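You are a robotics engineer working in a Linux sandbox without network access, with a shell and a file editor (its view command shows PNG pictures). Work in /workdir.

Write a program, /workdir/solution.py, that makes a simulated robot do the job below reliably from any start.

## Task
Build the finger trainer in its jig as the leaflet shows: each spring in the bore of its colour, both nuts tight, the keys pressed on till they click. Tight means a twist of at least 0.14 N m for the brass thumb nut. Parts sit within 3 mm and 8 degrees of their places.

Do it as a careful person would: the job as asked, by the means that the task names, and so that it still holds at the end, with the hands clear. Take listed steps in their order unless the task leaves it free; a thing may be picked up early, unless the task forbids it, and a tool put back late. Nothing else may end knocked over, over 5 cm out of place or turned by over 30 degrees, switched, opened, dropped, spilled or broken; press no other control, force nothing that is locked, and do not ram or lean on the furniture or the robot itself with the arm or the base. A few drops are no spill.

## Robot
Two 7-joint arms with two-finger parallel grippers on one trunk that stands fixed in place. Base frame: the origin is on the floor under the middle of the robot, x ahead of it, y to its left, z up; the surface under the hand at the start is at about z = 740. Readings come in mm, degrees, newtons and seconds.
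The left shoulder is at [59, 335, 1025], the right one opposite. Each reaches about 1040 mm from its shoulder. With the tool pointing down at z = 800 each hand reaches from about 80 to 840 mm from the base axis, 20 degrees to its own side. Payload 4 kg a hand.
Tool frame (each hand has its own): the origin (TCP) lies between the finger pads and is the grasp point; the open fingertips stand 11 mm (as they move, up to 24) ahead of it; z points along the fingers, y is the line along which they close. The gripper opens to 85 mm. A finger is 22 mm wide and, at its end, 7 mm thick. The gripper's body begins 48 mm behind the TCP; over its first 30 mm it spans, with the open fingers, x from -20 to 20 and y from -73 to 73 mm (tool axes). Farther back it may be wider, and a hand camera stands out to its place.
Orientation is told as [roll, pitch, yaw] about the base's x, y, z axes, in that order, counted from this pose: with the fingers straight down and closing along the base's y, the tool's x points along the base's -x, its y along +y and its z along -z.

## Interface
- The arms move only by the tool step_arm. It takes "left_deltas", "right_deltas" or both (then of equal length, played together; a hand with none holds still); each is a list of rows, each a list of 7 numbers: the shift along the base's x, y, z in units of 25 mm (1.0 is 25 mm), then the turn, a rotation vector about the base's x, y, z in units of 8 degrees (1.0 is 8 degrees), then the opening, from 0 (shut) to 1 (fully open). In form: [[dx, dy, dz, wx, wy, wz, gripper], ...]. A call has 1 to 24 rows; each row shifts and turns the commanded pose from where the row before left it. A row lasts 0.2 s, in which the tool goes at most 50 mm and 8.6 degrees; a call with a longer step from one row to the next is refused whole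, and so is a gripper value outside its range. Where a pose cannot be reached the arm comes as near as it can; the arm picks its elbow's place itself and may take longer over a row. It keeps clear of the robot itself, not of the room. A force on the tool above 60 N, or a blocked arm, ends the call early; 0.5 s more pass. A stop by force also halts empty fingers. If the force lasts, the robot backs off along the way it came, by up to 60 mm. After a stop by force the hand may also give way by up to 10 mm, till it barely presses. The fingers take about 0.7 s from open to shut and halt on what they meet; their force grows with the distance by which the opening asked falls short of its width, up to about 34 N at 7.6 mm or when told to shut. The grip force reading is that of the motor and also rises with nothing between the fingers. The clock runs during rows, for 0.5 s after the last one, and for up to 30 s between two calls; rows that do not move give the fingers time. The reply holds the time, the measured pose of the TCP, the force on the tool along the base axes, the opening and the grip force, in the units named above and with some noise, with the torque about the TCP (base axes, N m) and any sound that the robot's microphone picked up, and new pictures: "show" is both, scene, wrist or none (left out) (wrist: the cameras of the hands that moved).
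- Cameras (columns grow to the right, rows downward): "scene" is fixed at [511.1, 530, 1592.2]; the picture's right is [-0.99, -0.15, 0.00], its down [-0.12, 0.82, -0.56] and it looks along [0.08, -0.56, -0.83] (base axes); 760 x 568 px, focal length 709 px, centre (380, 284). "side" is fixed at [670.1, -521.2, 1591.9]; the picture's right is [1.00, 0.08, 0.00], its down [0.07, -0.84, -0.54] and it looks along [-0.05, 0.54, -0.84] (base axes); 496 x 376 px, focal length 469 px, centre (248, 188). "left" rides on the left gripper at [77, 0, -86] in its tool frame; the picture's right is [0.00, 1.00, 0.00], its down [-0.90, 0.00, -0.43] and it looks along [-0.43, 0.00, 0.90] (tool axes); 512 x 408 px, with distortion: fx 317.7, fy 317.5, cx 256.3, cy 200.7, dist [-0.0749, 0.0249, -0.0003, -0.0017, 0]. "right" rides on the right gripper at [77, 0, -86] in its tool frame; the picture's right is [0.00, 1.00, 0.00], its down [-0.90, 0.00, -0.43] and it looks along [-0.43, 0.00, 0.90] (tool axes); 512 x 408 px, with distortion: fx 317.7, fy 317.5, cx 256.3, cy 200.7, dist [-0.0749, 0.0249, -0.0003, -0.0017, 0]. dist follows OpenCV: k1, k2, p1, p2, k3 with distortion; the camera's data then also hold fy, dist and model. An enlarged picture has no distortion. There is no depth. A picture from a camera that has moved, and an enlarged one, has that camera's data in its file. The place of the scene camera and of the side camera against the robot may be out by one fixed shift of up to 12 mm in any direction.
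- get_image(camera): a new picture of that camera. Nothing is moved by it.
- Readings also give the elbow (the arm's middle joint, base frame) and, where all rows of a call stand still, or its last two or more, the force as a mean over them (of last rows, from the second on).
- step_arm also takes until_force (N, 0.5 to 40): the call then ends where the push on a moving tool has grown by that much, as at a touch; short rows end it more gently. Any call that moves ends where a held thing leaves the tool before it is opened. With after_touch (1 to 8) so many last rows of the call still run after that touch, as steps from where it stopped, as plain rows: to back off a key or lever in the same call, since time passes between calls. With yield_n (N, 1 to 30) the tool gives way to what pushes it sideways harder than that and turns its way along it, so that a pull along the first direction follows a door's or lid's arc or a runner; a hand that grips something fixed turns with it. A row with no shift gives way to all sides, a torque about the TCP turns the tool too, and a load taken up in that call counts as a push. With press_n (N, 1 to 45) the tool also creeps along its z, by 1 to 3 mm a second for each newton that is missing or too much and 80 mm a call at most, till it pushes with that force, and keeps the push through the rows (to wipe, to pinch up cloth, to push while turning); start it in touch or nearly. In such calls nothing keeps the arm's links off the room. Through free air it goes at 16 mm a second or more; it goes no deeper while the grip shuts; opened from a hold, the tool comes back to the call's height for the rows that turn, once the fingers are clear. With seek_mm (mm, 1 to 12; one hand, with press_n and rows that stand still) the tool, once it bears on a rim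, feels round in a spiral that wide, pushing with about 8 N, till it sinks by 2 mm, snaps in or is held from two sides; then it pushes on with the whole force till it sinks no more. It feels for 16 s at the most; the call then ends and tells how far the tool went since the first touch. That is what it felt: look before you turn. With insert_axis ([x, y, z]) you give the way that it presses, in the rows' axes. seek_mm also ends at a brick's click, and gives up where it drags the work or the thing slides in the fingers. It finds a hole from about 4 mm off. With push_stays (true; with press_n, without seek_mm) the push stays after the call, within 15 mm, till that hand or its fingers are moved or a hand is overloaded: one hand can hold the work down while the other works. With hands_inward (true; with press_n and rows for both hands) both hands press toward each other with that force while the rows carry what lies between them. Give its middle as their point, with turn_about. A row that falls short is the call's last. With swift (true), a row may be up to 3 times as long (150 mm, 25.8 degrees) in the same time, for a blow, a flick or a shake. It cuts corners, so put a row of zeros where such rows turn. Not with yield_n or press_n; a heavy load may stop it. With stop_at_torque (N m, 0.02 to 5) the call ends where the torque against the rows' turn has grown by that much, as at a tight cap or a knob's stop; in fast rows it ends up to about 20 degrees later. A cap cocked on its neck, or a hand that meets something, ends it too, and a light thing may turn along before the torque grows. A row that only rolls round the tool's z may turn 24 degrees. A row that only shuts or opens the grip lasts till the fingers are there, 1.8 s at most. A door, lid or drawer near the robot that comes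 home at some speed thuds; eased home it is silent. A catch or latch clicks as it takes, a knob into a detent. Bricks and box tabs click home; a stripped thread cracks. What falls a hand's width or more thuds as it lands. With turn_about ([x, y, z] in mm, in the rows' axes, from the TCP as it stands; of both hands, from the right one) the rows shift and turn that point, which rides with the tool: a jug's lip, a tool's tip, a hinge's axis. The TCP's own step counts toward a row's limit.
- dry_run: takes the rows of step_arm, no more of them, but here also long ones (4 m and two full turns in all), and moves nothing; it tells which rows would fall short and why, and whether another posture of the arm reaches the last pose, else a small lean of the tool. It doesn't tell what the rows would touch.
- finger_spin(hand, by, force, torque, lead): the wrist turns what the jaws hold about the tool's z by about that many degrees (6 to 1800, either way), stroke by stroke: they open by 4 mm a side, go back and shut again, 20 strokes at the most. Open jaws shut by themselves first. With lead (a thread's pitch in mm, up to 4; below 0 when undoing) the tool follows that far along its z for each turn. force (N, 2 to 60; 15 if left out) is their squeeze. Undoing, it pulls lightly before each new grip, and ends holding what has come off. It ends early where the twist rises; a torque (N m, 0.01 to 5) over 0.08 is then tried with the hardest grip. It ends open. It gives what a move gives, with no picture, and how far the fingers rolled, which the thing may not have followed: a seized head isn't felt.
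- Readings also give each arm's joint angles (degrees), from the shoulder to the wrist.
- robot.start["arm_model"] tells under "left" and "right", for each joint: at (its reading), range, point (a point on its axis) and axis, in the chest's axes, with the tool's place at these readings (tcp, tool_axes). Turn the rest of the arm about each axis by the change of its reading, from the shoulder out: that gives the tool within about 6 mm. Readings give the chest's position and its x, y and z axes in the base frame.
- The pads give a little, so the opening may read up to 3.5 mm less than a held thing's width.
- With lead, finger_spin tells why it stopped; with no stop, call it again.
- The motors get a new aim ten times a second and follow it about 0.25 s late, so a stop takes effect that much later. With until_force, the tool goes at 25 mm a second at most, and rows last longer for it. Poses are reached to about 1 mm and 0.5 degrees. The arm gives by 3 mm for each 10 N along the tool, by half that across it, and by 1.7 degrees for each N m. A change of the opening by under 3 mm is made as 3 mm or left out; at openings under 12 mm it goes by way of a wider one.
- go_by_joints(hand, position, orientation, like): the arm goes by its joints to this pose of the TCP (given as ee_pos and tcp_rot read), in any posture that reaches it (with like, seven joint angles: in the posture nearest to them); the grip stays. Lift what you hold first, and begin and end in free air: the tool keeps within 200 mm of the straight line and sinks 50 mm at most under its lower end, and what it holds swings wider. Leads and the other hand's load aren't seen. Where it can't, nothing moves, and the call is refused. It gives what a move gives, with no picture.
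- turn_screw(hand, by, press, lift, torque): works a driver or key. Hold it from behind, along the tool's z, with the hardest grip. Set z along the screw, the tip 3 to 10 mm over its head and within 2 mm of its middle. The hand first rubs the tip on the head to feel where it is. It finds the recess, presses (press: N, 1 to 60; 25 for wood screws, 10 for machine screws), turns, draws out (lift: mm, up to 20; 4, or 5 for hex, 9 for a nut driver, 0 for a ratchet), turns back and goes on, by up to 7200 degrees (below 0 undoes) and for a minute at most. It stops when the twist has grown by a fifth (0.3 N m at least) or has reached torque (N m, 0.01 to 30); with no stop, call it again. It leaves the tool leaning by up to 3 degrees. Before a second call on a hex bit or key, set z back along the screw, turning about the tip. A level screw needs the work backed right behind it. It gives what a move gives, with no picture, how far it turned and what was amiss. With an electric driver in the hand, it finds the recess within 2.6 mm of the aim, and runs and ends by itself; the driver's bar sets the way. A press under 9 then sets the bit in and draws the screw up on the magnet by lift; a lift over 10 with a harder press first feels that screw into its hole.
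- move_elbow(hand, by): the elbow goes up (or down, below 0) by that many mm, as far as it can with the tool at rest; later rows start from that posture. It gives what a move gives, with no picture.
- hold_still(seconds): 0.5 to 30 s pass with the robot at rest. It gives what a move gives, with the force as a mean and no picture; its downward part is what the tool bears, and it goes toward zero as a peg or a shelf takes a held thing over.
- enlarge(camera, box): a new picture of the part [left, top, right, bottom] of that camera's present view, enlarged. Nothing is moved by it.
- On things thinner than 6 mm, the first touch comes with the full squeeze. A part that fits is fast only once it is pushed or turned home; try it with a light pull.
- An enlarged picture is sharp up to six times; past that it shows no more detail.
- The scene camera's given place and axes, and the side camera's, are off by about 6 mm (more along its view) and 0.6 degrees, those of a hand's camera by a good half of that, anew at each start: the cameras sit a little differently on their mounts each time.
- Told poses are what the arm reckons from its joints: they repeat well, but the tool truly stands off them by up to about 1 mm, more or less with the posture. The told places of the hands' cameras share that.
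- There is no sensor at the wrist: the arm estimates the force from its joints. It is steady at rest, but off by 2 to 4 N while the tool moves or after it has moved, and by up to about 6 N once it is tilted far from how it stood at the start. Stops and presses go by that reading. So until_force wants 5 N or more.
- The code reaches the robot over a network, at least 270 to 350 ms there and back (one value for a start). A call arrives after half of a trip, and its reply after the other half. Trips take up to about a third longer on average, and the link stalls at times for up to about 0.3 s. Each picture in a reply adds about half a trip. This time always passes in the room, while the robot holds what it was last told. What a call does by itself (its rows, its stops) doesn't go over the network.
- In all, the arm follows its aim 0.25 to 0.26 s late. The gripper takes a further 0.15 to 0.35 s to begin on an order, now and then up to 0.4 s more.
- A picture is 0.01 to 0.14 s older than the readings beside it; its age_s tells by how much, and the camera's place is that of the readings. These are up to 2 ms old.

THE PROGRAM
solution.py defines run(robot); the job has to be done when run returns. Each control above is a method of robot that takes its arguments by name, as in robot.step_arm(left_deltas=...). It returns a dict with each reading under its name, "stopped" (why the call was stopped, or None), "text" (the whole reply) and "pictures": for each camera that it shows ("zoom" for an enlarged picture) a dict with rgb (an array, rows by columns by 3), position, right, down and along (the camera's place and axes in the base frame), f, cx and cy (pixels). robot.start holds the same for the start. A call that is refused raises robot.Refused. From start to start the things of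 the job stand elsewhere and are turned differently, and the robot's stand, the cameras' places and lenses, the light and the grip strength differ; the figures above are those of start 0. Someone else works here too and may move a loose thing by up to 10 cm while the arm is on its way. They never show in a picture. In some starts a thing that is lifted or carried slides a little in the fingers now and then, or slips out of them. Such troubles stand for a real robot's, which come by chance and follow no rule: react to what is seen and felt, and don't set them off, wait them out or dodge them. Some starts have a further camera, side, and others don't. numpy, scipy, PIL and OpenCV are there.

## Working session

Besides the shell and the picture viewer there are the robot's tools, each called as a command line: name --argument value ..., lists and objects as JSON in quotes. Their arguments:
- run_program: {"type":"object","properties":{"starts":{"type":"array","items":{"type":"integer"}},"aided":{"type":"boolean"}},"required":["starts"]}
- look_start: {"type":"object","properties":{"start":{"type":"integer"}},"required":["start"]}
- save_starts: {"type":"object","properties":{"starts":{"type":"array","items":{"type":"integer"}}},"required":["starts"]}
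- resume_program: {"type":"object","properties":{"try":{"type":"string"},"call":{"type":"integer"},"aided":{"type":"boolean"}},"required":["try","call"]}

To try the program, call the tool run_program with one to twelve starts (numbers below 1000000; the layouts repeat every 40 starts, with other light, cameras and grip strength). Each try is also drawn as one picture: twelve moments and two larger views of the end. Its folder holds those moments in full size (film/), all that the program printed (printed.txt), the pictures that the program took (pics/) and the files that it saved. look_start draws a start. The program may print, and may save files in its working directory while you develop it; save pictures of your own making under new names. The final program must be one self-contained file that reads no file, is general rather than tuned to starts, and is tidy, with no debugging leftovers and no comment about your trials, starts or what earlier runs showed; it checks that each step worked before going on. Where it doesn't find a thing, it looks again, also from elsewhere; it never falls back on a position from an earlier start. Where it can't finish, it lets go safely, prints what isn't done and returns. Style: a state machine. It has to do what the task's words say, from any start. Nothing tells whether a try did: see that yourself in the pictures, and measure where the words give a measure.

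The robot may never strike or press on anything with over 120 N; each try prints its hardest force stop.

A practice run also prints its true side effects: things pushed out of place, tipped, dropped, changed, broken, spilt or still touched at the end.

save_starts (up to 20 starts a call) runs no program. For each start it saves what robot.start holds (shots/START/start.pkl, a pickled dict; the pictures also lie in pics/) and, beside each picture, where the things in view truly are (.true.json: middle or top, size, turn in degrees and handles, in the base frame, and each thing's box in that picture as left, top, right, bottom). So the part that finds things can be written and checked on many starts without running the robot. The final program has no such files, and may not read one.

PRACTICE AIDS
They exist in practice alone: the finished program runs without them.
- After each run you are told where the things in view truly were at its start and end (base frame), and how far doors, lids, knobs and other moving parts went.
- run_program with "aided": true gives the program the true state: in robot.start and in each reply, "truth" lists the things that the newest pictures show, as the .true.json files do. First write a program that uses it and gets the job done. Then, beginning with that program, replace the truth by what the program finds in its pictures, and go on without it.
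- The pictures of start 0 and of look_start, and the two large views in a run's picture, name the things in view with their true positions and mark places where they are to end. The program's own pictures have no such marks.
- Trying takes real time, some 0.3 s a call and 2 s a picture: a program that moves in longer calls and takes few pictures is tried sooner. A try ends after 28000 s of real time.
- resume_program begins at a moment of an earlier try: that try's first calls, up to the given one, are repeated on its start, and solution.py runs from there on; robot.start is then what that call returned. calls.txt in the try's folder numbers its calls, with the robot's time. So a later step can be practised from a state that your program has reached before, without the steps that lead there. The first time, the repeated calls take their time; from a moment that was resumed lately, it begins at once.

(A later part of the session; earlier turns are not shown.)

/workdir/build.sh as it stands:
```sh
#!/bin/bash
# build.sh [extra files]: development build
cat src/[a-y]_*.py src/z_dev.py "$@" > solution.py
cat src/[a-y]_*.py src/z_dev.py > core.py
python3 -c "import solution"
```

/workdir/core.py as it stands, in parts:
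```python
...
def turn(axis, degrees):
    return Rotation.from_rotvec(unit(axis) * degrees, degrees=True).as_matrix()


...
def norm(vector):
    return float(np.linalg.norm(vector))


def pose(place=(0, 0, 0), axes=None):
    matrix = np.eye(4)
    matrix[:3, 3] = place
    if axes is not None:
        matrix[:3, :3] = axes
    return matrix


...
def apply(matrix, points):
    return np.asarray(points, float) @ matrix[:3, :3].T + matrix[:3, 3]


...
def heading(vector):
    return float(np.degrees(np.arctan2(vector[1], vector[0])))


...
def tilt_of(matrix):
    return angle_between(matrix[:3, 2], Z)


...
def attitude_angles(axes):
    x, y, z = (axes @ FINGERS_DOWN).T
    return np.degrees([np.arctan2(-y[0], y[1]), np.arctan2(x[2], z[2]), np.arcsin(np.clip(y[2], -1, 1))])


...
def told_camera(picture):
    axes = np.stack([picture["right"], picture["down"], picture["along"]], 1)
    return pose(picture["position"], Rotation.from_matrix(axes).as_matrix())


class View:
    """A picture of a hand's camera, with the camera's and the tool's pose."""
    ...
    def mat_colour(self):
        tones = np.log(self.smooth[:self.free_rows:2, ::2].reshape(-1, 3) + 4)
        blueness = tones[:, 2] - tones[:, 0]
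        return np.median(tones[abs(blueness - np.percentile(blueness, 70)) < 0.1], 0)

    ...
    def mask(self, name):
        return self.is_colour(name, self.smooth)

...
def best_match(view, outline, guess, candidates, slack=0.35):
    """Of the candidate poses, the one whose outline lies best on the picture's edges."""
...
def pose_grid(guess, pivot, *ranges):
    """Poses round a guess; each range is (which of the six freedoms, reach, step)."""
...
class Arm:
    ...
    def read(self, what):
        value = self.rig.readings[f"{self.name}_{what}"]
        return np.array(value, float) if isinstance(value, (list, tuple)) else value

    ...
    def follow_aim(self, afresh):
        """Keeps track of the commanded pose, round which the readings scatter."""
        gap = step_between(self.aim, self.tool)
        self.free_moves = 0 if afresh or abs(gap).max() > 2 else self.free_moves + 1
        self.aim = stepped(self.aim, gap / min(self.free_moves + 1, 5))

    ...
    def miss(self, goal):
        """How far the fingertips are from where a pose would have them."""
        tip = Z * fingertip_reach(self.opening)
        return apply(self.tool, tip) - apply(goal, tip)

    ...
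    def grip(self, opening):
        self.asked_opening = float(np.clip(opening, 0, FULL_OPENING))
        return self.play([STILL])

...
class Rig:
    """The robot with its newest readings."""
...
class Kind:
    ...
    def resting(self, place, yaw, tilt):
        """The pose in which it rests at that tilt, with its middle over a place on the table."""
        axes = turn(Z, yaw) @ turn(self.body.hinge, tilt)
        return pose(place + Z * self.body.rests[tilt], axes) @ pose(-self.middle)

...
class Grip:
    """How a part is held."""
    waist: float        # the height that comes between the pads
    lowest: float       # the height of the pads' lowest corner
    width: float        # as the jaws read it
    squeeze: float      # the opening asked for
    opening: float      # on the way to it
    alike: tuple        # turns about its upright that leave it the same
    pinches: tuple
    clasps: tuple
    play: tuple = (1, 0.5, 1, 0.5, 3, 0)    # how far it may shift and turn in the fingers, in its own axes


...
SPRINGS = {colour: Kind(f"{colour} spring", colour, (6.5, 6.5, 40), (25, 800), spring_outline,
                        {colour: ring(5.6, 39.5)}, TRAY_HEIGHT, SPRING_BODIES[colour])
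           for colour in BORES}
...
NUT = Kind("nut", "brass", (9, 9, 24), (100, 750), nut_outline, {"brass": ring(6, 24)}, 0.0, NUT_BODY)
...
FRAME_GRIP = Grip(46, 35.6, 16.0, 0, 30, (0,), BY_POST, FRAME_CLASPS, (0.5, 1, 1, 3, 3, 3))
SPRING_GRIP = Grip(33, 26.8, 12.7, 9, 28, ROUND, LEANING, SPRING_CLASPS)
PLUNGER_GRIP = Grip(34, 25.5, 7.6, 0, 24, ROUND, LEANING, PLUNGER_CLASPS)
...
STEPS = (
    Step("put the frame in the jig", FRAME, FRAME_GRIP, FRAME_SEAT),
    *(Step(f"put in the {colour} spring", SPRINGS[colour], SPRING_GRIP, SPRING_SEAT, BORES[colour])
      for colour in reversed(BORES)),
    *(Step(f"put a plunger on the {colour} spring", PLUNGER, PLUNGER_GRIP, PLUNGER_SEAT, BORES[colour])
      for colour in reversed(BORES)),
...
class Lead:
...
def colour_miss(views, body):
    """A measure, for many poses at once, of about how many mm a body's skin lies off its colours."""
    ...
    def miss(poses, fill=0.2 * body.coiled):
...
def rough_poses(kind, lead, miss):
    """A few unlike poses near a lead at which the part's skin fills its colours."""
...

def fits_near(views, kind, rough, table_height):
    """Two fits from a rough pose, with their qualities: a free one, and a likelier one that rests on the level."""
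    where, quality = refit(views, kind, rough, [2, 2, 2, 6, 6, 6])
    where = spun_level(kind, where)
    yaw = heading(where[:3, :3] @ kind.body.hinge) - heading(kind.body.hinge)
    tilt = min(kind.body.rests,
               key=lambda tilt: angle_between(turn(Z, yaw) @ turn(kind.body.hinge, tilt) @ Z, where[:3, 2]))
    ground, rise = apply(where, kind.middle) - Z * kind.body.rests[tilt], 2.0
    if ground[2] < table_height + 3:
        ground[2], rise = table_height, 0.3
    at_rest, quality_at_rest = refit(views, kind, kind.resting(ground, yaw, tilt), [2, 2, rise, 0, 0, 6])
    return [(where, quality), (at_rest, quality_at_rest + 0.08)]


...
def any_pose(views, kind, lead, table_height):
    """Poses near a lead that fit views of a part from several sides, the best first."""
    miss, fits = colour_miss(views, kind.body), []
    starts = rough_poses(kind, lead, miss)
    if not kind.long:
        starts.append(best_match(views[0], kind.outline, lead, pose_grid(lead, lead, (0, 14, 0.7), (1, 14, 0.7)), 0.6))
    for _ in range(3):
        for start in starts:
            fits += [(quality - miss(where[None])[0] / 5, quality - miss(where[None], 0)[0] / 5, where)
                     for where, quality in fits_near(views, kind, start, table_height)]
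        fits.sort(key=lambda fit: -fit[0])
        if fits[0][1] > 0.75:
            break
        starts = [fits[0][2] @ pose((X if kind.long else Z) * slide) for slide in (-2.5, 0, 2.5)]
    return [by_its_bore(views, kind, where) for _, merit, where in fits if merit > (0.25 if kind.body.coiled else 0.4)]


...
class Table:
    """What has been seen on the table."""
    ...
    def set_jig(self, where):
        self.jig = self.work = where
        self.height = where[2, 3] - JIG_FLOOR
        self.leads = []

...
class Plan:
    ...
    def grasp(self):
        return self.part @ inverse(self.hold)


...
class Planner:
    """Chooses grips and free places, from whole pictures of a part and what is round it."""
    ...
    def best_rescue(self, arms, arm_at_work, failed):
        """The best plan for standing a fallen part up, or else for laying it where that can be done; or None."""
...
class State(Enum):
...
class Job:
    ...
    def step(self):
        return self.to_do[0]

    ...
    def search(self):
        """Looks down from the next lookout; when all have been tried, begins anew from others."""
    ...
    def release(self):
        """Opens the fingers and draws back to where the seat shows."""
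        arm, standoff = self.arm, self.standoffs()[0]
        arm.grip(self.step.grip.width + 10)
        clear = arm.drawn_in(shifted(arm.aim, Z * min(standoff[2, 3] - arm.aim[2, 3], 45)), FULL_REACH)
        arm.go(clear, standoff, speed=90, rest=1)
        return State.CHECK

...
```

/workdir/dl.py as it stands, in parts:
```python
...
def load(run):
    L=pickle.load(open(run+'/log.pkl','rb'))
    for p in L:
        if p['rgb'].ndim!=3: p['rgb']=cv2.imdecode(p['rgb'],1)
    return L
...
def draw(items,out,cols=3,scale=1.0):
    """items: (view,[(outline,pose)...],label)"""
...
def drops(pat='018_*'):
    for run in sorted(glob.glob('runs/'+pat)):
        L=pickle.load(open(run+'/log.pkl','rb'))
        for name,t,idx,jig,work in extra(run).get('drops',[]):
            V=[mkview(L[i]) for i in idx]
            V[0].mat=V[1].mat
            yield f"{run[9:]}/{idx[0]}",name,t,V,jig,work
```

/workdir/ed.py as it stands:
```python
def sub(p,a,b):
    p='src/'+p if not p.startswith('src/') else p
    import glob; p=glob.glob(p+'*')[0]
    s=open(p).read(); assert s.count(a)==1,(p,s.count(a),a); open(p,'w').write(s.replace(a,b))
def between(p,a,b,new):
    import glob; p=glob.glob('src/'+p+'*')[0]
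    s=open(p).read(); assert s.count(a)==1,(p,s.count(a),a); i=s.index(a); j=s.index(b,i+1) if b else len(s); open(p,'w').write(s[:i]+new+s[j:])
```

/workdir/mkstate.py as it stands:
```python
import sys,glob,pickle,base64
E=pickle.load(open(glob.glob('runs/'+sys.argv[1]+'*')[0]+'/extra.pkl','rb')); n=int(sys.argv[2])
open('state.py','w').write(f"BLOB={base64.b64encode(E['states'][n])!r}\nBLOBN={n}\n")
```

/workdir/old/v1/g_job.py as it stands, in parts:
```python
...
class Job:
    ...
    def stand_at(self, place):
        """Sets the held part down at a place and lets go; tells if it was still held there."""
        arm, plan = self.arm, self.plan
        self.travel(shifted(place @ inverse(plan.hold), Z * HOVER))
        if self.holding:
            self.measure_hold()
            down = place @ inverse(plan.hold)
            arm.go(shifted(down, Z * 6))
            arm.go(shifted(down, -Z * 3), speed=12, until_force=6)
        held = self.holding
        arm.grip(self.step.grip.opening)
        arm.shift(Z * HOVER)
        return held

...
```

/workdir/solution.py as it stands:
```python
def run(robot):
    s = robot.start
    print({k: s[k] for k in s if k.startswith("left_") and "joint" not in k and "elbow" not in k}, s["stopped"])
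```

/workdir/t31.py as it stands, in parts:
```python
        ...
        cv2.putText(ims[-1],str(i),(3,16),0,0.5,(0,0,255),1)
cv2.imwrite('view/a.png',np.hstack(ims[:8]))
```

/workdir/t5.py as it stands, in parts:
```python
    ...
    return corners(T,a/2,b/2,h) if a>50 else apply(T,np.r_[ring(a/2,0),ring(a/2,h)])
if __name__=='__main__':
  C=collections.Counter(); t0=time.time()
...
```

```bash
cd /workdir && python3 - <<'EOF'
from ed import *
sub('g','''        arm.grip(self.step.grip.width + 10)
        clear =''','''        arm.grip(self.step.grip.opening)
        clear =''')
sub('e','''    opening: float      # on the way to it
''','''    opening: float      # on the way to it and from it; wider than what it goes on, which must not be caught
''')
sub('e','Grip(33, 26.8, 12.7, 9, 28,','Grip(33, 26.8, 12.7, 9, 30,')
EOF
./build.sh; cat src/[a-y]_*.py > solution.py; cat runs/045_start686/pics/305_zoom.json; echo; cat runs/045_start686/pics/304_right.json; echo; cat > t40.py <<'EOF'
from core import *
import json,pickle,dl
L=pickle.load(open('runs/046_start686/log.pkl','rb')); ref=[p for p in L if p['cam']=='right' and p.get('mat') is not None][-1]
def V(name,mat=None):
    j=json.load(open(f'runs/045_start686/pics/{name}.json')); j['rgb']=cv2.imread(f'runs/045_start686/pics/{name}.png')[:,:,::-1].copy()
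    for k in('position','right','down','along'): j[k]=np.array(j[k])
    v=View(j,ref['mount'],28.2,mat,ref['told'])
    if mat is None: v.mat=v.mat_colour()
    return v
if __name__=='__main__':
  items=[]
  for names in ((('304_right','305_zoom'),('307_right','308_zoom'),('310_right','311_zoom')),(('335_right','336_zoom'),('338_right','339_zoom'),('341_right','342_zoom'))):
    W=[V(a) for a,b in names]; Zs=[V(b,w.mat) for (a,b),w in zip(names,W)]
    lead=pose([813,-252,740]); miss=colour_miss(Zs,NUT.body)
    print([ (apply(T,NUT.middle).round(1),round(tilt_of(T))) for T in any_pose(Zs,NUT,lead,740.)])
    F=[]
    for st in rough_poses(NUT,lead,miss):
        for T,q in fits_near(Zs,NUT,st,740.): F.append((q-miss(T[None],0)[0]/5,q,miss(T[None],0)[0],T))
    F.sort(key=lambda f:-f[0])
    for f in F[:5]: print(np.round(f[:3],2),apply(f[3],NUT.middle),round(tilt_of(f[3])),round(heading(f[3][:3,2])))
    for v in Zs:
        items.append((v,[(NUT.body.outline,F[0][3])]))
    import copy
    for v in Zs:
        u=copy.copy(v); u.rgb=np.repeat(v.mask('brass')[...,None],3,2).astype(np.uint8)*200; items.append((u,[(NUT.body.outline,F[0][3])]))
  dl.draw(items,'view/a.png',3,0.8)
EOF
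python3 t40.py
```

```text
{"position": [740.0, -275.3, 1041.3], "right": [1.0, 0.0002, 0.0015], "down": [0.0, -0.9912, 0.1324], "along": [0.0015, -0.1324, -0.9912], "f": 1520.8, "cx": -209.8, "cy": 584.5, "age_s": 0.017}
{"position": [740.0, -275.4, 1041.1], "right": [1.0, 0.0003, 0.0013], "down": [0.0001, -0.9912, 0.1324], "along": [0.0014, -0.1324, -0.9912], "f": 317.7, "cx": 256.3, "cy": 200.7, "fy": 317.5, "dist": [-0.0749, 0.0249, -0.0003, -0.0017, 0], "model": "radial", "age_s": 0.024}
[]
[0.28 0.43 0.74] [ 809.78 -249.07  759.5 ] 0 81
[0.26 0.34 0.42] [ 811.87 -249.78  752.26] 159 -25
[0.24 0.35 0.51] [ 811.65 -249.58  750.02] 12 -174
[0.23 0.37 0.67] [ 811.26 -249.82  752.09] 180 -1
[0.23 0.37 0.7 ] [ 813.03 -250.67  751.97] 0 109
[(array([ 812.9, -252.2,  749.3]), 90), (array([ 812.9, -252.2,  749.3]), 90), (array([ 812.9, -252.2,  749.3]), 90), (array([ 812.8, -252.2,  749.4]), 90), (array([ 812.8, -252.2,  749.4]), 90), (array([ 812.8, -252.2,  749.4]), 90)]
[0.63 0.76 0.66] [ 812.88 -252.18  749.26] 90 98
[0.56 0.69 0.66] [ 812.8  -252.17  749.38] 90 97
[0.39 0.56 0.81] [ 812.64 -252.2   749.22] 90 -82
[0.25 0.36 0.55] [ 810.55 -249.05  756.83] 19 -149
[0.25 0.38 0.67] [ 811.21 -249.5   751.94] 180 133
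```

View /workdir/view/a.png

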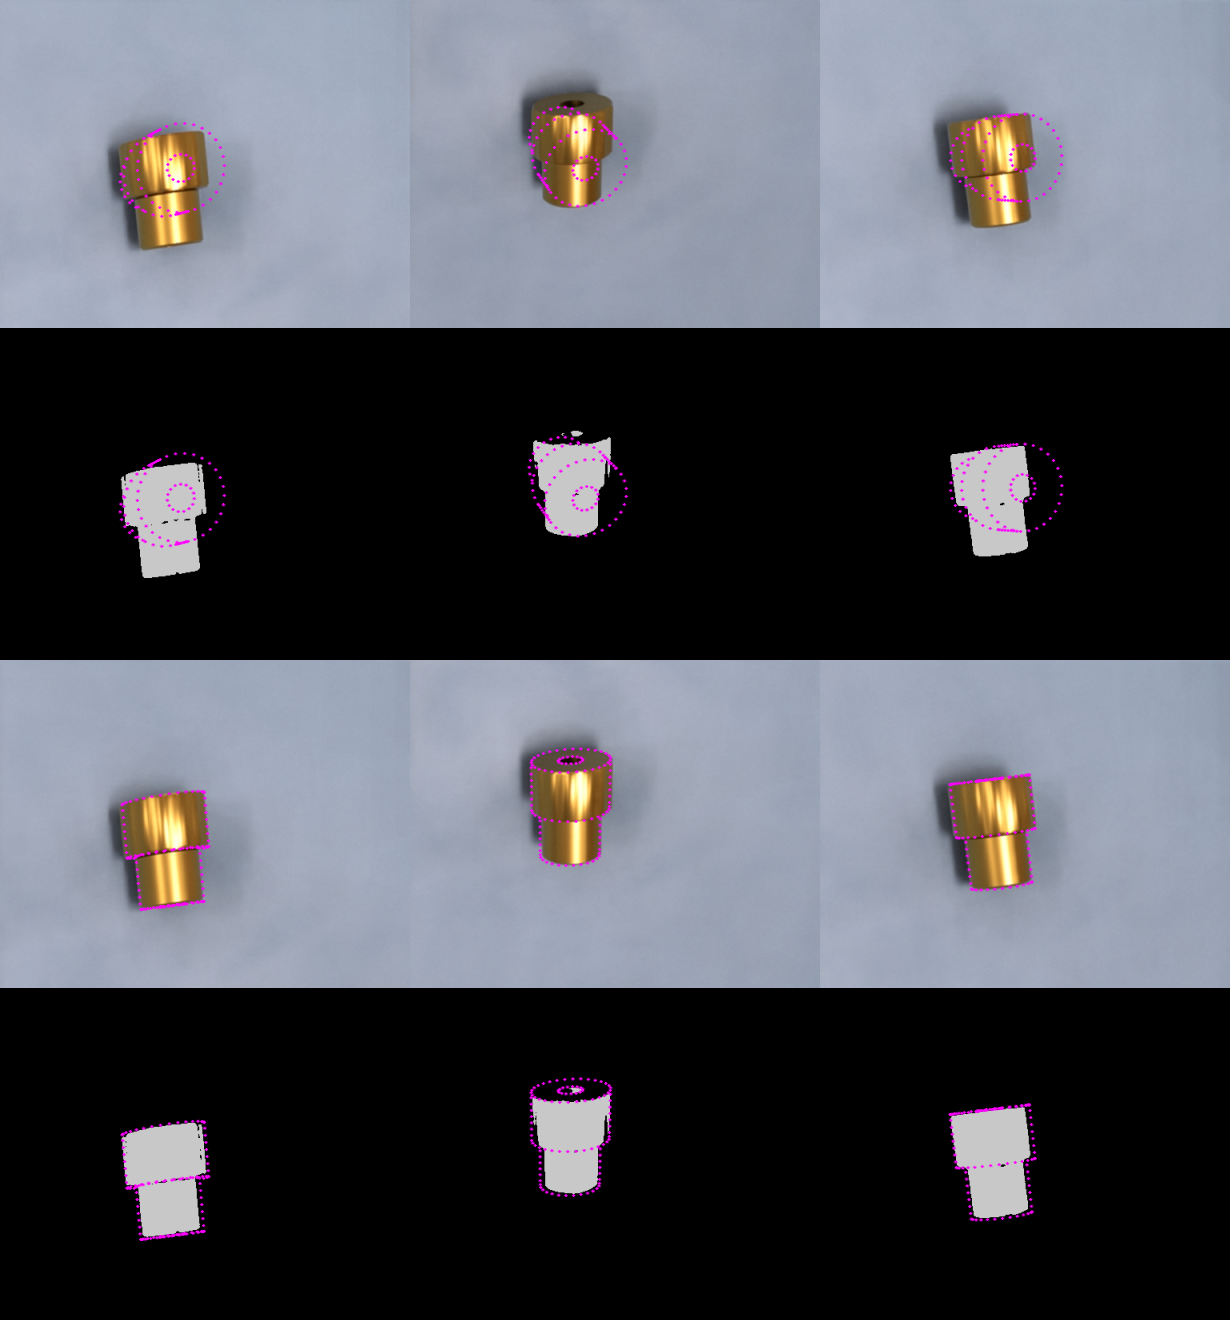

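```bash
cd /workdir && cat > mkbench.py <<'EOF'
import glob,re,pickle,ast,numpy as np,dl
cases=[]
for run in sorted(glob.glob('runs/*/')):
    try: T=open(run+'trace.txt').read().split('\n')
    except: continue
    idx=[i for i,l in enumerate(T) if 'any_pose lead' in l]
    if not idx: continue
    L=pickle.load(open(run+'log.pkl','rb'))
    for i in idx:
        m=re.search(r'pic(\d+) any_pose lead \[([^\]]*)\]',T[i]); k=int(m.group(1)); lead=[float(x) for x in m.group(2).split()]
        name=L[k]['tag'].split(' ',1)[1]
        if name in('frame','plate') or not L[k].get('truth') or k+2>=len(L): continue
        ps=[L[k-2],L[k],L[k+2]]
        if any('mount' not in p or not p['tag'].startswith('survey') for p in ps): continue
        tr=[t for p in ps for t in (p.get('truth') or []) if name in t['name'] and np.hypot(t['centre'][0]-lead[0],t['centre'][1]-lead[1])<25]
        tr=min(tr,key=lambda t:np.hypot(t['centre'][0]-lead[0],t['centre'][1]-lead[1])) if tr else None
        cases.append(dict(id=f'{run[5:-1]}/{k}',name=name,lead=lead,truth=tr and (tr['centre'],tr['tilt']),pics=[{a:b for a,b in p.items() if a!='truth'} for p in ps]))
for id_,name,t,V,jig,work in []: pass
pickle.dump(cases,open('bench.pkl','wb'))
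import collections
print(len(cases),collections.Counter((c['name'].split()[-1],None if not c['truth'] else int(round(c['truth'][1]/45))*45) for c in cases))
EOF
python3 mkbench.py; grep -l "drops(" t*.py; python3 - <<'EOF'
import dl,collections
C=collections.Counter()
for i,name,t,V,jig,work in dl.drops():
    C[name.split()[-1],int(round(t['tilt']/45))*45 if isinstance(t,dict) else str(type(t))]+=1; last=(i,name,t,len(V))
print(C,last)
EOF
```

```text
536 Counter({('plunger', None): 82, ('plunger', 0): 73, ('key', 90): 72, ('key', 0): 64, ('plunger', 90): 58, ('spring', 90): 44, ('spring', None): 43, ('key', 180): 24, ('spring', 0): 23, ('nut', 0): 23, ('nut', 90): 17, ('spring', 180): 9, ('key', None): 3, ('spring', 45): 1})
t16.py
t17.py
t21.py
t22.py
t23.py
Counter({('plunger', 90): 12, ('spring', 90): 7, ('key', 90): 6, ('nut', 90): 4, ('frame', 90): 3, ('nut', 0): 3, ('key', 180): 3, ('key', 0): 3, ('spring', 0): 2, ('plate', 0): 2, ('plate', 45): 1}) ('start9/162', 'key', {'name': 'teal finger key', 'centre': [572.0, -149.0, 747.0], 'size': [19.0, 19.0, 14.0], 'yaw': -58.0, 'tilt': 0, 'foot_top_z': [740.0, 754.0]}, 4)
```

```bash
cd /workdir && cp core.py core_old.py && python3 - <<'EOF'
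from ed import *
sub('e','''def fits_near(views''','''def lying_poses(kind, place, miss):
    """The poses near a place at which a round part that lies on the table fills its colour best."""
    tilt = min(kind.body.rests, key=lambda tilt: abs(tilt - 90))
    options = []
    for yaw in range(0, 180 if kind.body.coiled else 360, 15):
        grid = pose_grid(kind.resting(place, yaw, tilt), pose(place), (0, 9, 1), (1, 9, 1))
        costs = miss(grid)
        options.append((costs.min(), grid[costs.argmin()]))
    return [where for _, where in sorted(options, key=lambda option: option[0])[:6]]


def fits_near(views''')
sub('e','''        starts.append(best_match(views[0], kind.outline, lead, pose_grid(lead, lead, (0, 14, 0.7), (1, 14, 0.7)), 0.6))
''','''        starts += lying_poses(kind, np.r_[apply(starts[0], kind.middle)[:2], table_height], miss)
        starts.append(best_match(views[0], kind.outline, lead, pose_grid(lead, lead, (0, 14, 0.7), (1, 14, 0.7)), 0.6))
''')
EOF
./build.sh; cat src/[a-y]_*.py > solution.py
cat > t41.py <<'EOF'
import sys,pickle,importlib,time,numpy as np,cv2,collections
cv2.setNumThreads(1)
M=importlib.import_module(sys.argv[1])
cases=pickle.load(open('bench.pkl','rb')); K={k.name:k for k in [*M.SPRINGS.values(),M.PLUNGER,M.NUT,M.KEY]}
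out={}; t0=time.time()
for c in cases:
    kind=K[c['name']]; V=[M.View(dict(p,rgb=cv2.imdecode(p['rgb'],1)),p['mount'],p['opening'],p['mat'],p['told']) for p in c['pics']]
    r=M.any_pose(V,kind,M.pose(c['lead']),740.2); got=(M.apply(r[0],kind.middle).round(1),round(M.tilt_of(r[0]))) if r else None
    if c['truth'] is None: res='rejected' if got is None else 'GHOST'
    elif got is None: res='MISSED'
    else:
        dt=abs(got[1]-c['truth'][1]); dt=min(dt,abs(180-got[1]-c['truth'][1])) if kind.body.coiled else dt
        res='ok' if np.linalg.norm(got[0]-c['truth'][0])<5 and dt<15 else 'WRONG'
    out[c['id']]=(res,c['name'],c['truth'],got)
pickle.dump(out,open(f'bench_{sys.argv[1]}.pkl','wb'))
print(sys.argv[1],collections.Counter(v[0] for v in out.values()),(time.time()-t0)/len(cases))
EOF
python3 t40.py | cut -c1-150; export OMP_NUM_THREADS=1 OPENBLAS_NUM_THREADS=1; (python3 t41.py core_old > o_old.txt 2>&1 &  python3 t41.py core > o_new.txt 2>&1; wait); cat o_old.txt o_new.txt
```

```text
[(array([ 812.5, -252.2,  750.5]), 89), (array([ 812.6, -252.2,  750.5]), 89), (array([ 812.6, -252.2,  750.5]), 89), (array([ 812.6, -252.2,  750.5])
[0.28 0.43 0.74] [ 809.78 -249.07  759.5 ] 0 81
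[0.26 0.34 0.42] [ 811.87 -249.78  752.26] 159 -25
[0.24 0.35 0.51] [ 811.65 -249.58  750.02] 12 -174
[0.23 0.37 0.67] [ 811.26 -249.82  752.09] 180 -1
[0.23 0.37 0.7 ] [ 813.03 -250.67  751.97] 0 109
[(array([ 812.9, -252.2,  749.3]), 90), (array([ 812.9, -252.2,  749.3]), 90), (array([ 812.9, -252.2,  749.3]), 90), (array([ 812.9, -252.2,  749.3])
[0.63 0.76 0.66] [ 812.88 -252.18  749.26] 90 98
[0.56 0.69 0.66] [ 812.8  -252.17  749.38] 90 97
[0.39 0.56 0.81] [ 812.64 -252.2   749.22] 90 -82
[0.25 0.36 0.55] [ 810.55 -249.05  756.83] 19 -149
[0.25 0.38 0.67] [ 811.21 -249.5   751.94] 180 133
Still running in the background as job /tmp/bash_jobs.1000/a9198d6e21b0 (pid 14486).
```

```bash
cd /workdir; cat o_old.txt o_new.txt; ps aux | grep t41 | grep -v grep | cut -c1-140; free -m | head -2
```

```text
core_old Counter({'ok': 408, 'rejected': 126, 'GHOST': 2}) 2.0653554187781773
               total        used        free      shared  buff/cache   available
Mem:            3984         589        3319          13         345        3395
```

```bash
cd /workdir && while pgrep -f "t41.py core" >/dev/null; do sleep 5; done; cat o_old.txt o_new.txt; python3 - <<'EOF'
import pickle
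a=pickle.load(open('bench_core_old.pkl','rb')); b=pickle.load(open('bench_core.pkl','rb'))
for k in a:
    if a[k][0] not in('ok','rejected') or b[k][0] not in ('ok','rejected'): print(k,a[k],b[k][0],b[k][3])
EOF
```

```text
core_old Counter({'ok': 408, 'rejected': 126, 'GHOST': 2}) 2.0653554187781773
core Counter({'ok': 407, 'rejected': 126, 'GHOST': 2, 'WRONG': 1}) 2.972326125226804
021_start2/26 ('ok', 'blue spring', ([645.0, 26.0, 752.0], 73), (array([645.9,  28.5, 752.4]), 72)) WRONG (array([646.9,  27.8, 746.9]), 90)
033_start107/214 ('GHOST', 'plunger', None, (array([754.1, 138. , 746.1]), 97)) GHOST (array([754.1, 138. , 746.1]), 97)
033_start84/112 ('GHOST', 'plunger', None, (array([920.8, 201.3, 805.2]), 0)) GHOST (array([920.8, 201.3, 805.2]), 0)
```

```bash
cd /workdir && python3 - <<'EOF'
from ed import *
sub('e','''    for yaw in range(0, 180 if kind.body.coiled else 360, 15):
''','''    for yaw in range(0, 360, 15):
''')
sub('e','''    if not kind.long:
        starts += lying_poses(kind, np.r_[apply(starts[0], kind.middle)[:2], table_height], miss)
        starts.append(''','''    if not kind.long and not kind.body.coiled:
        starts += lying_poses(kind, np.r_[apply(starts[0], kind.middle)[:2], table_height], miss)
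    if not kind.long:
        starts.append(''')
EOF
grep -n "nut at the round" runs/046_start686/trace.txt; sed -n 236,262p runs/045_start686/calls.txt | tr '\n' ';'; cat t35.py
```

```text
398:FIND [put on the nut at the round end] call 245 t=355
402:PICK [put on the nut at the round end] call 248 t=359
409:AIM [put on the nut at the round end] call 253 t=368
416:INSERT [put on the nut at the round end] call 257 t=372
422:RELEASE [put on the nut at the round end] call 260 t=377
425:CHECK [put on the nut at the round end] call 262 t=380
428:NEXT_STEP [put on the nut at the round end] call 263 t=380
236 335.0 s step_arm;237 338.0 s step_arm;238 338.4 s enlarge;239 338.8 s enlarge;240 340.3 s step_arm;241 341.5 s step_arm;242 342.5 s step_arm;243 343.5 s step_arm;244 344.5 s step_arm;245 346.3 s step_arm;246 351.4 s step_arm;247 352.5 s step_arm;248 354.1 s step_arm;249 355.9 s step_arm;250 356.2 s enlarge;251 360.1 s step_arm;252 360.4 s get_image;253 360.8 s enlarge;254 363.2 s step_arm;255 363.6 s enlarge;256 366.2 s step_arm;257 367.8 s step_arm;258 369.2 s step_arm;259 371.0 s step_arm;260 372.6 s step_arm;261 374.8 s step_arm;262 375.1 s get_image;from core import *
import pickle,collections,sys
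class Fake:
    def __init__(s,i): s.start=pickle.load(open(f'shots/{i}/start.pkl','rb'))
rig=Rig(Fake(0)); tb=Table(); tb.set_jig(pose([700,0,750],turn(Z,-90)))
for st in (STEPS[0],STEPS[5],STEPS[1],STEPS[10],STEPS[-1]):
  kind=st.kind; tilt=[t for t in kind.body.rests if t%180][0]
  for x in (850,880,910):
    s=''
    for yaw in range(0,360,30):
      P=kind.resting(np.array([x,170,740.]),yaw,tilt); pl=Planner(tb,[],st,P); p=pl.best_rescue(rig.arms,rig.left,[])
      s+=' '+('   -' if p is None else '%4.0f'%attitude_angles(p.grasp[:3,:3])[1])
    print(kind.name[:7].ljust(7),x,s,flush=True)
```

```bash
cd /workdir && python3 mkstate.py 046_start686 253 && cat > x_lost.py <<'EOF'
def tweak(job,state):
    for a in job.rig.arms: a.follow_aim(afresh=True)
    return State.LOST
EOF
./build.sh state.py x_lost.py && cat > t42.py <<'EOF'
from core import *
import pickle,collections,sys
class Fake:
    def __init__(s,i): s.start=pickle.load(open(f'shots/{i}/start.pkl','rb'))
rig=Rig(Fake(0)); tb=Table(); tb.set_jig(pose([700,0,750],turn(Z,-90)))
for st,ys in ((STEPS[10],(-330,-220,-130)),(STEPS[-1],(-330,-220,-130)),(STEPS[5],(130,300)),(STEPS[1],(130,300))):
  kind=st.kind; tilt=[t for t in kind.body.rests if t%180][0]
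  for y in ys:
   for x in (780,820,860):
    s=''
    for yaw in range(0,360,30):
      P=kind.resting(np.array([x,y,740.]),yaw,tilt); pl=Planner(tb,[],st,P); p=pl.best_rescue(rig.arms,rig.left if y>0 else rig.right,[])
      s+=' '+('    -' if p is None else '%4.0f%s'%(attitude_angles(p.grasp[:3,:3])[1],'u' if p.rest==0 else 'l'))
    print(kind.name[:7].ljust(7),y,x,s,flush=True)
EOF
timeout 550 python3 t42.py
```

```text
nut     -330 780    -8l   -8l   -8l   -8l   -8l   -8l   -8l   -8l   -8l   -8l   -8l   -8l
nut     -330 820   -18l  -18l  -28l  -18l  -28l  -18l   -8l  -18l  -18l  -18l  -28l  -18l
nut     -330 860   -18l  -28l  -38l  -18l  -28l  -18l  -18l  -18l  -38l  -18l  -28l  -28l
nut     -220 780    -8l   -8l   -8l   -8l  -18l   -8l   -8l   -8l   -8l   -8l  -18l   -8l
nut     -220 820   -18l  -18l  -28l  -18l  -18l  -18l  -18l  -18l  -18l  -18l  -18l  -18l
nut     -220 860   -28l  -28l  -38l  -18l  -28l  -28l  -18l  -18l  -38l  -18l  -28l  -28l
nut     -130 780   -18l  -18l  -18l   -8l   -8l  -18l   -8l   -8l  -18l   -8l   -8l  -18l
nut     -130 820   -18l  -18l  -28l  -18l  -18l  -28l  -18l  -18l  -28l  -18l  -18l  -28l
nut     -130 860   -28l  -28l  -38l  -28l  -28l  -38l  -28l  -28l  -38l  -28l  -28l  -38l
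key     -330 780    -8l   -8l   -8l   -8l   -8l   -8l   -8l   -8l   -8l   -8l   -8l   -8l
key     -330 820   -18l  -18l  -28l  -18l  -28l  -18l  -18l  -18l  -28l  -18l  -28l  -18l
key     -330 860   -18l  -28l  -38l  -18l  -18l  -28l  -18l  -28l  -38l  -18l  -18l  -28l
key     -220 780    -8l   -8l   -8l  -18l  -18l   -8l   -8l   -8l   -8l  -18l  -18l   -8l
key     -220 820   -18l  -18l  -18l  -18l  -18l  -18l  -18l  -18l  -18l  -18l  -18l  -18l
key     -220 860   -18l  -28l  -38l  -18l  -28l  -28l  -18l  -28l  -38l  -18l  -28l  -28l
key     -130 780    -8l   -8l  -18l   -8l   -8l  -18l   -8l   -8l  -18l   -8l   -8l  -18l
key     -130 820   -18l  -18l  -28l  -18l  -18l  -28l  -18l  -18l  -28l  -18l  -18l  -28l
key     -130 860   -28l  -28l  -38l  -28l  -28l  -38l  -28l  -28l  -38l  -28l  -28l  -38l
plunger 130 780    -8l  -18l  -18l  -28l   -8l   -8l   -8l   -8l   -8l  -28l  -18l   -8l
plunger 130 820   -18l  -28l  -18l  -18l  -28l  -18l  -18l  -28l  -18l  -18l  -28l  -18l
plunger 130 860   -28l  -38l  -28l  -28l  -38l  -28l  -28l  -38l  -28l  -28l  -38l  -28l
plunger 300 780    -8l   -8l   -8l   -8l   -8l   -8l   -8l   -8l   -8l   -8l   -8l   -8l
plunger 300 820   -18l  -18l  -28l  -18l  -28l   -8l   -8l   -8l  -28l  -18l  -18l  -18l
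plunger 300 860   -18l  -28l  -28l  -18l  -38l  -28l  -18l  -28l  -18l  -18l  -38l  -18l
blue sp 130 780    -8l   -8l   -8l  -28l   -8l   -8l   -8l   -8l   -8l  -28l   -8l   -8l
blue sp 130 820   -18l  -28l  -18l  -18l  -28l  -18l  -18l  -28l  -18l  -18l  -28l  -18l
blue sp 130 860   -28l  -38l  -28l  -28l  -38l  -28l  -28l  -38l  -28l  -28l  -38l  -28l
blue sp 300 780    -8l   -8l   -8l   -8l   -8l   -8l   -8l   -8l   -8l   -8l   -8l   -8l
blue sp 300 820    -8l  -18l  -28l  -18l  -18l   -8l   -8l  -18l  -28l  -18l  -18l   -8l
blue sp 300 860   -18l  -18l  -18l  -18l  -38l  -18l  -18l  -18l  -18l  -18l  -38l  -18l
```

resume_program --try "045_start686" --call 259 --aided true

```text
start 686: the program ran to its end; ended at 1066 s after 216 calls; force stops 0; side effects: none; picture: runs/051_start686/film.png
truly, at the start (base frame, mm): black trainer frame middle [824.0, 70.0, 775.0], turned -102.0 degrees; silver guide plate middle [797.0, -126.0, 755.0], turned -107.0 degrees; yellow spring middle [678.0, 210.0, 776.0], turned -124.0 degrees; white plunger middle [688.0, 323.0, 765.0], turned -124.0 degrees; red spring middle [733.0, 294.0, 776.0], turned -124.0 degrees; white plunger middle [660.0, 282.0, 765.0], turned -124.0 degrees; green spring middle [650.0, 169.0, 776.0], turned -124.0 degrees; white plunger middle [633.0, 240.0, 765.0], turned -124.0 degrees; blue spring middle [705.0, 252.0, 776.0], turned -124.0 degrees; white plunger middle [605.0, 199.0, 765.0], turned -124.0 degrees; teal finger key middle [687.0, -158.0, 747.0], turned -106.0 degrees; teal finger key middle [547.0, -192.0, 747.0], turned -62.0 degrees; teal finger key middle [610.0, -75.0, 747.0], turned -51.0 degrees; teal finger key middle [694.0, -283.0, 747.0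], turned -60.0 degrees; brass thumb nut middle [770.0, -286.0, 752.0], turned -130.0 degrees; brass thumb nut middle [615.0, -243.0, 752.0], turned -103.0 degrees
truly, at the end (base frame, mm): black trainer frame middle [700.0, 0.0, 785.0], turned -90.0 degrees; silver guide plate middle [700.0, 0.0, 806.0], turned -89.0 degrees; yellow spring middle [700.0, 33.0, 778.0], turned -122.0 degrees; white plunger middle [700.0, 33.0, 807.0], turned -122.0 degrees; white plunger middle [700.0, 11.0, 807.0], turned -123.0 degrees; green spring middle [700.0, -11.0, 778.0], turned -124.0 degrees; white plunger middle [701.0, -11.0, 807.0], turned -123.0 degrees; blue spring middle [700.0, -33.0, 778.0], turned -123.0 degrees; white plunger middle [701.0, -33.0, 807.0], turned -127.0 degrees; teal finger key middle [700.0, 11.0, 827.0], turned -105.0 degrees; teal finger key middle [701.0, -11.0, 827.0], turned -61.0 degrees; teal finger key middle [700.0, 33.0, 827.0], turned -51.0 degrees; teal finger key middle [701.0, -33.0, 827.0], turned -60.0 degrees; brass thumb nut middle [701.0, -66.0, 821.0], turned 8.0 degrees; brass thumb nut middle [700.0, 66.0, 821.0], turned -130.0 degrees; spring rack middle [669.0, 246.0, 754.0], turned -124.0 degrees
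The finger trainer is built.
11:(90>90) 11:(90>0) | sim 1066s real 1231s calls 469
```

```bash
cd /workdir && ./build.sh && tail -3 solution.py | cut -c1-120
```

```text
        say(traceback.format_exc()); raise
    finally:
        spy.save(); print(' '.join(spy.notes),f"| sim {spy.last['time']:.0f}s real {time.time()-t0:.0f}s calls {spy.n}")
```

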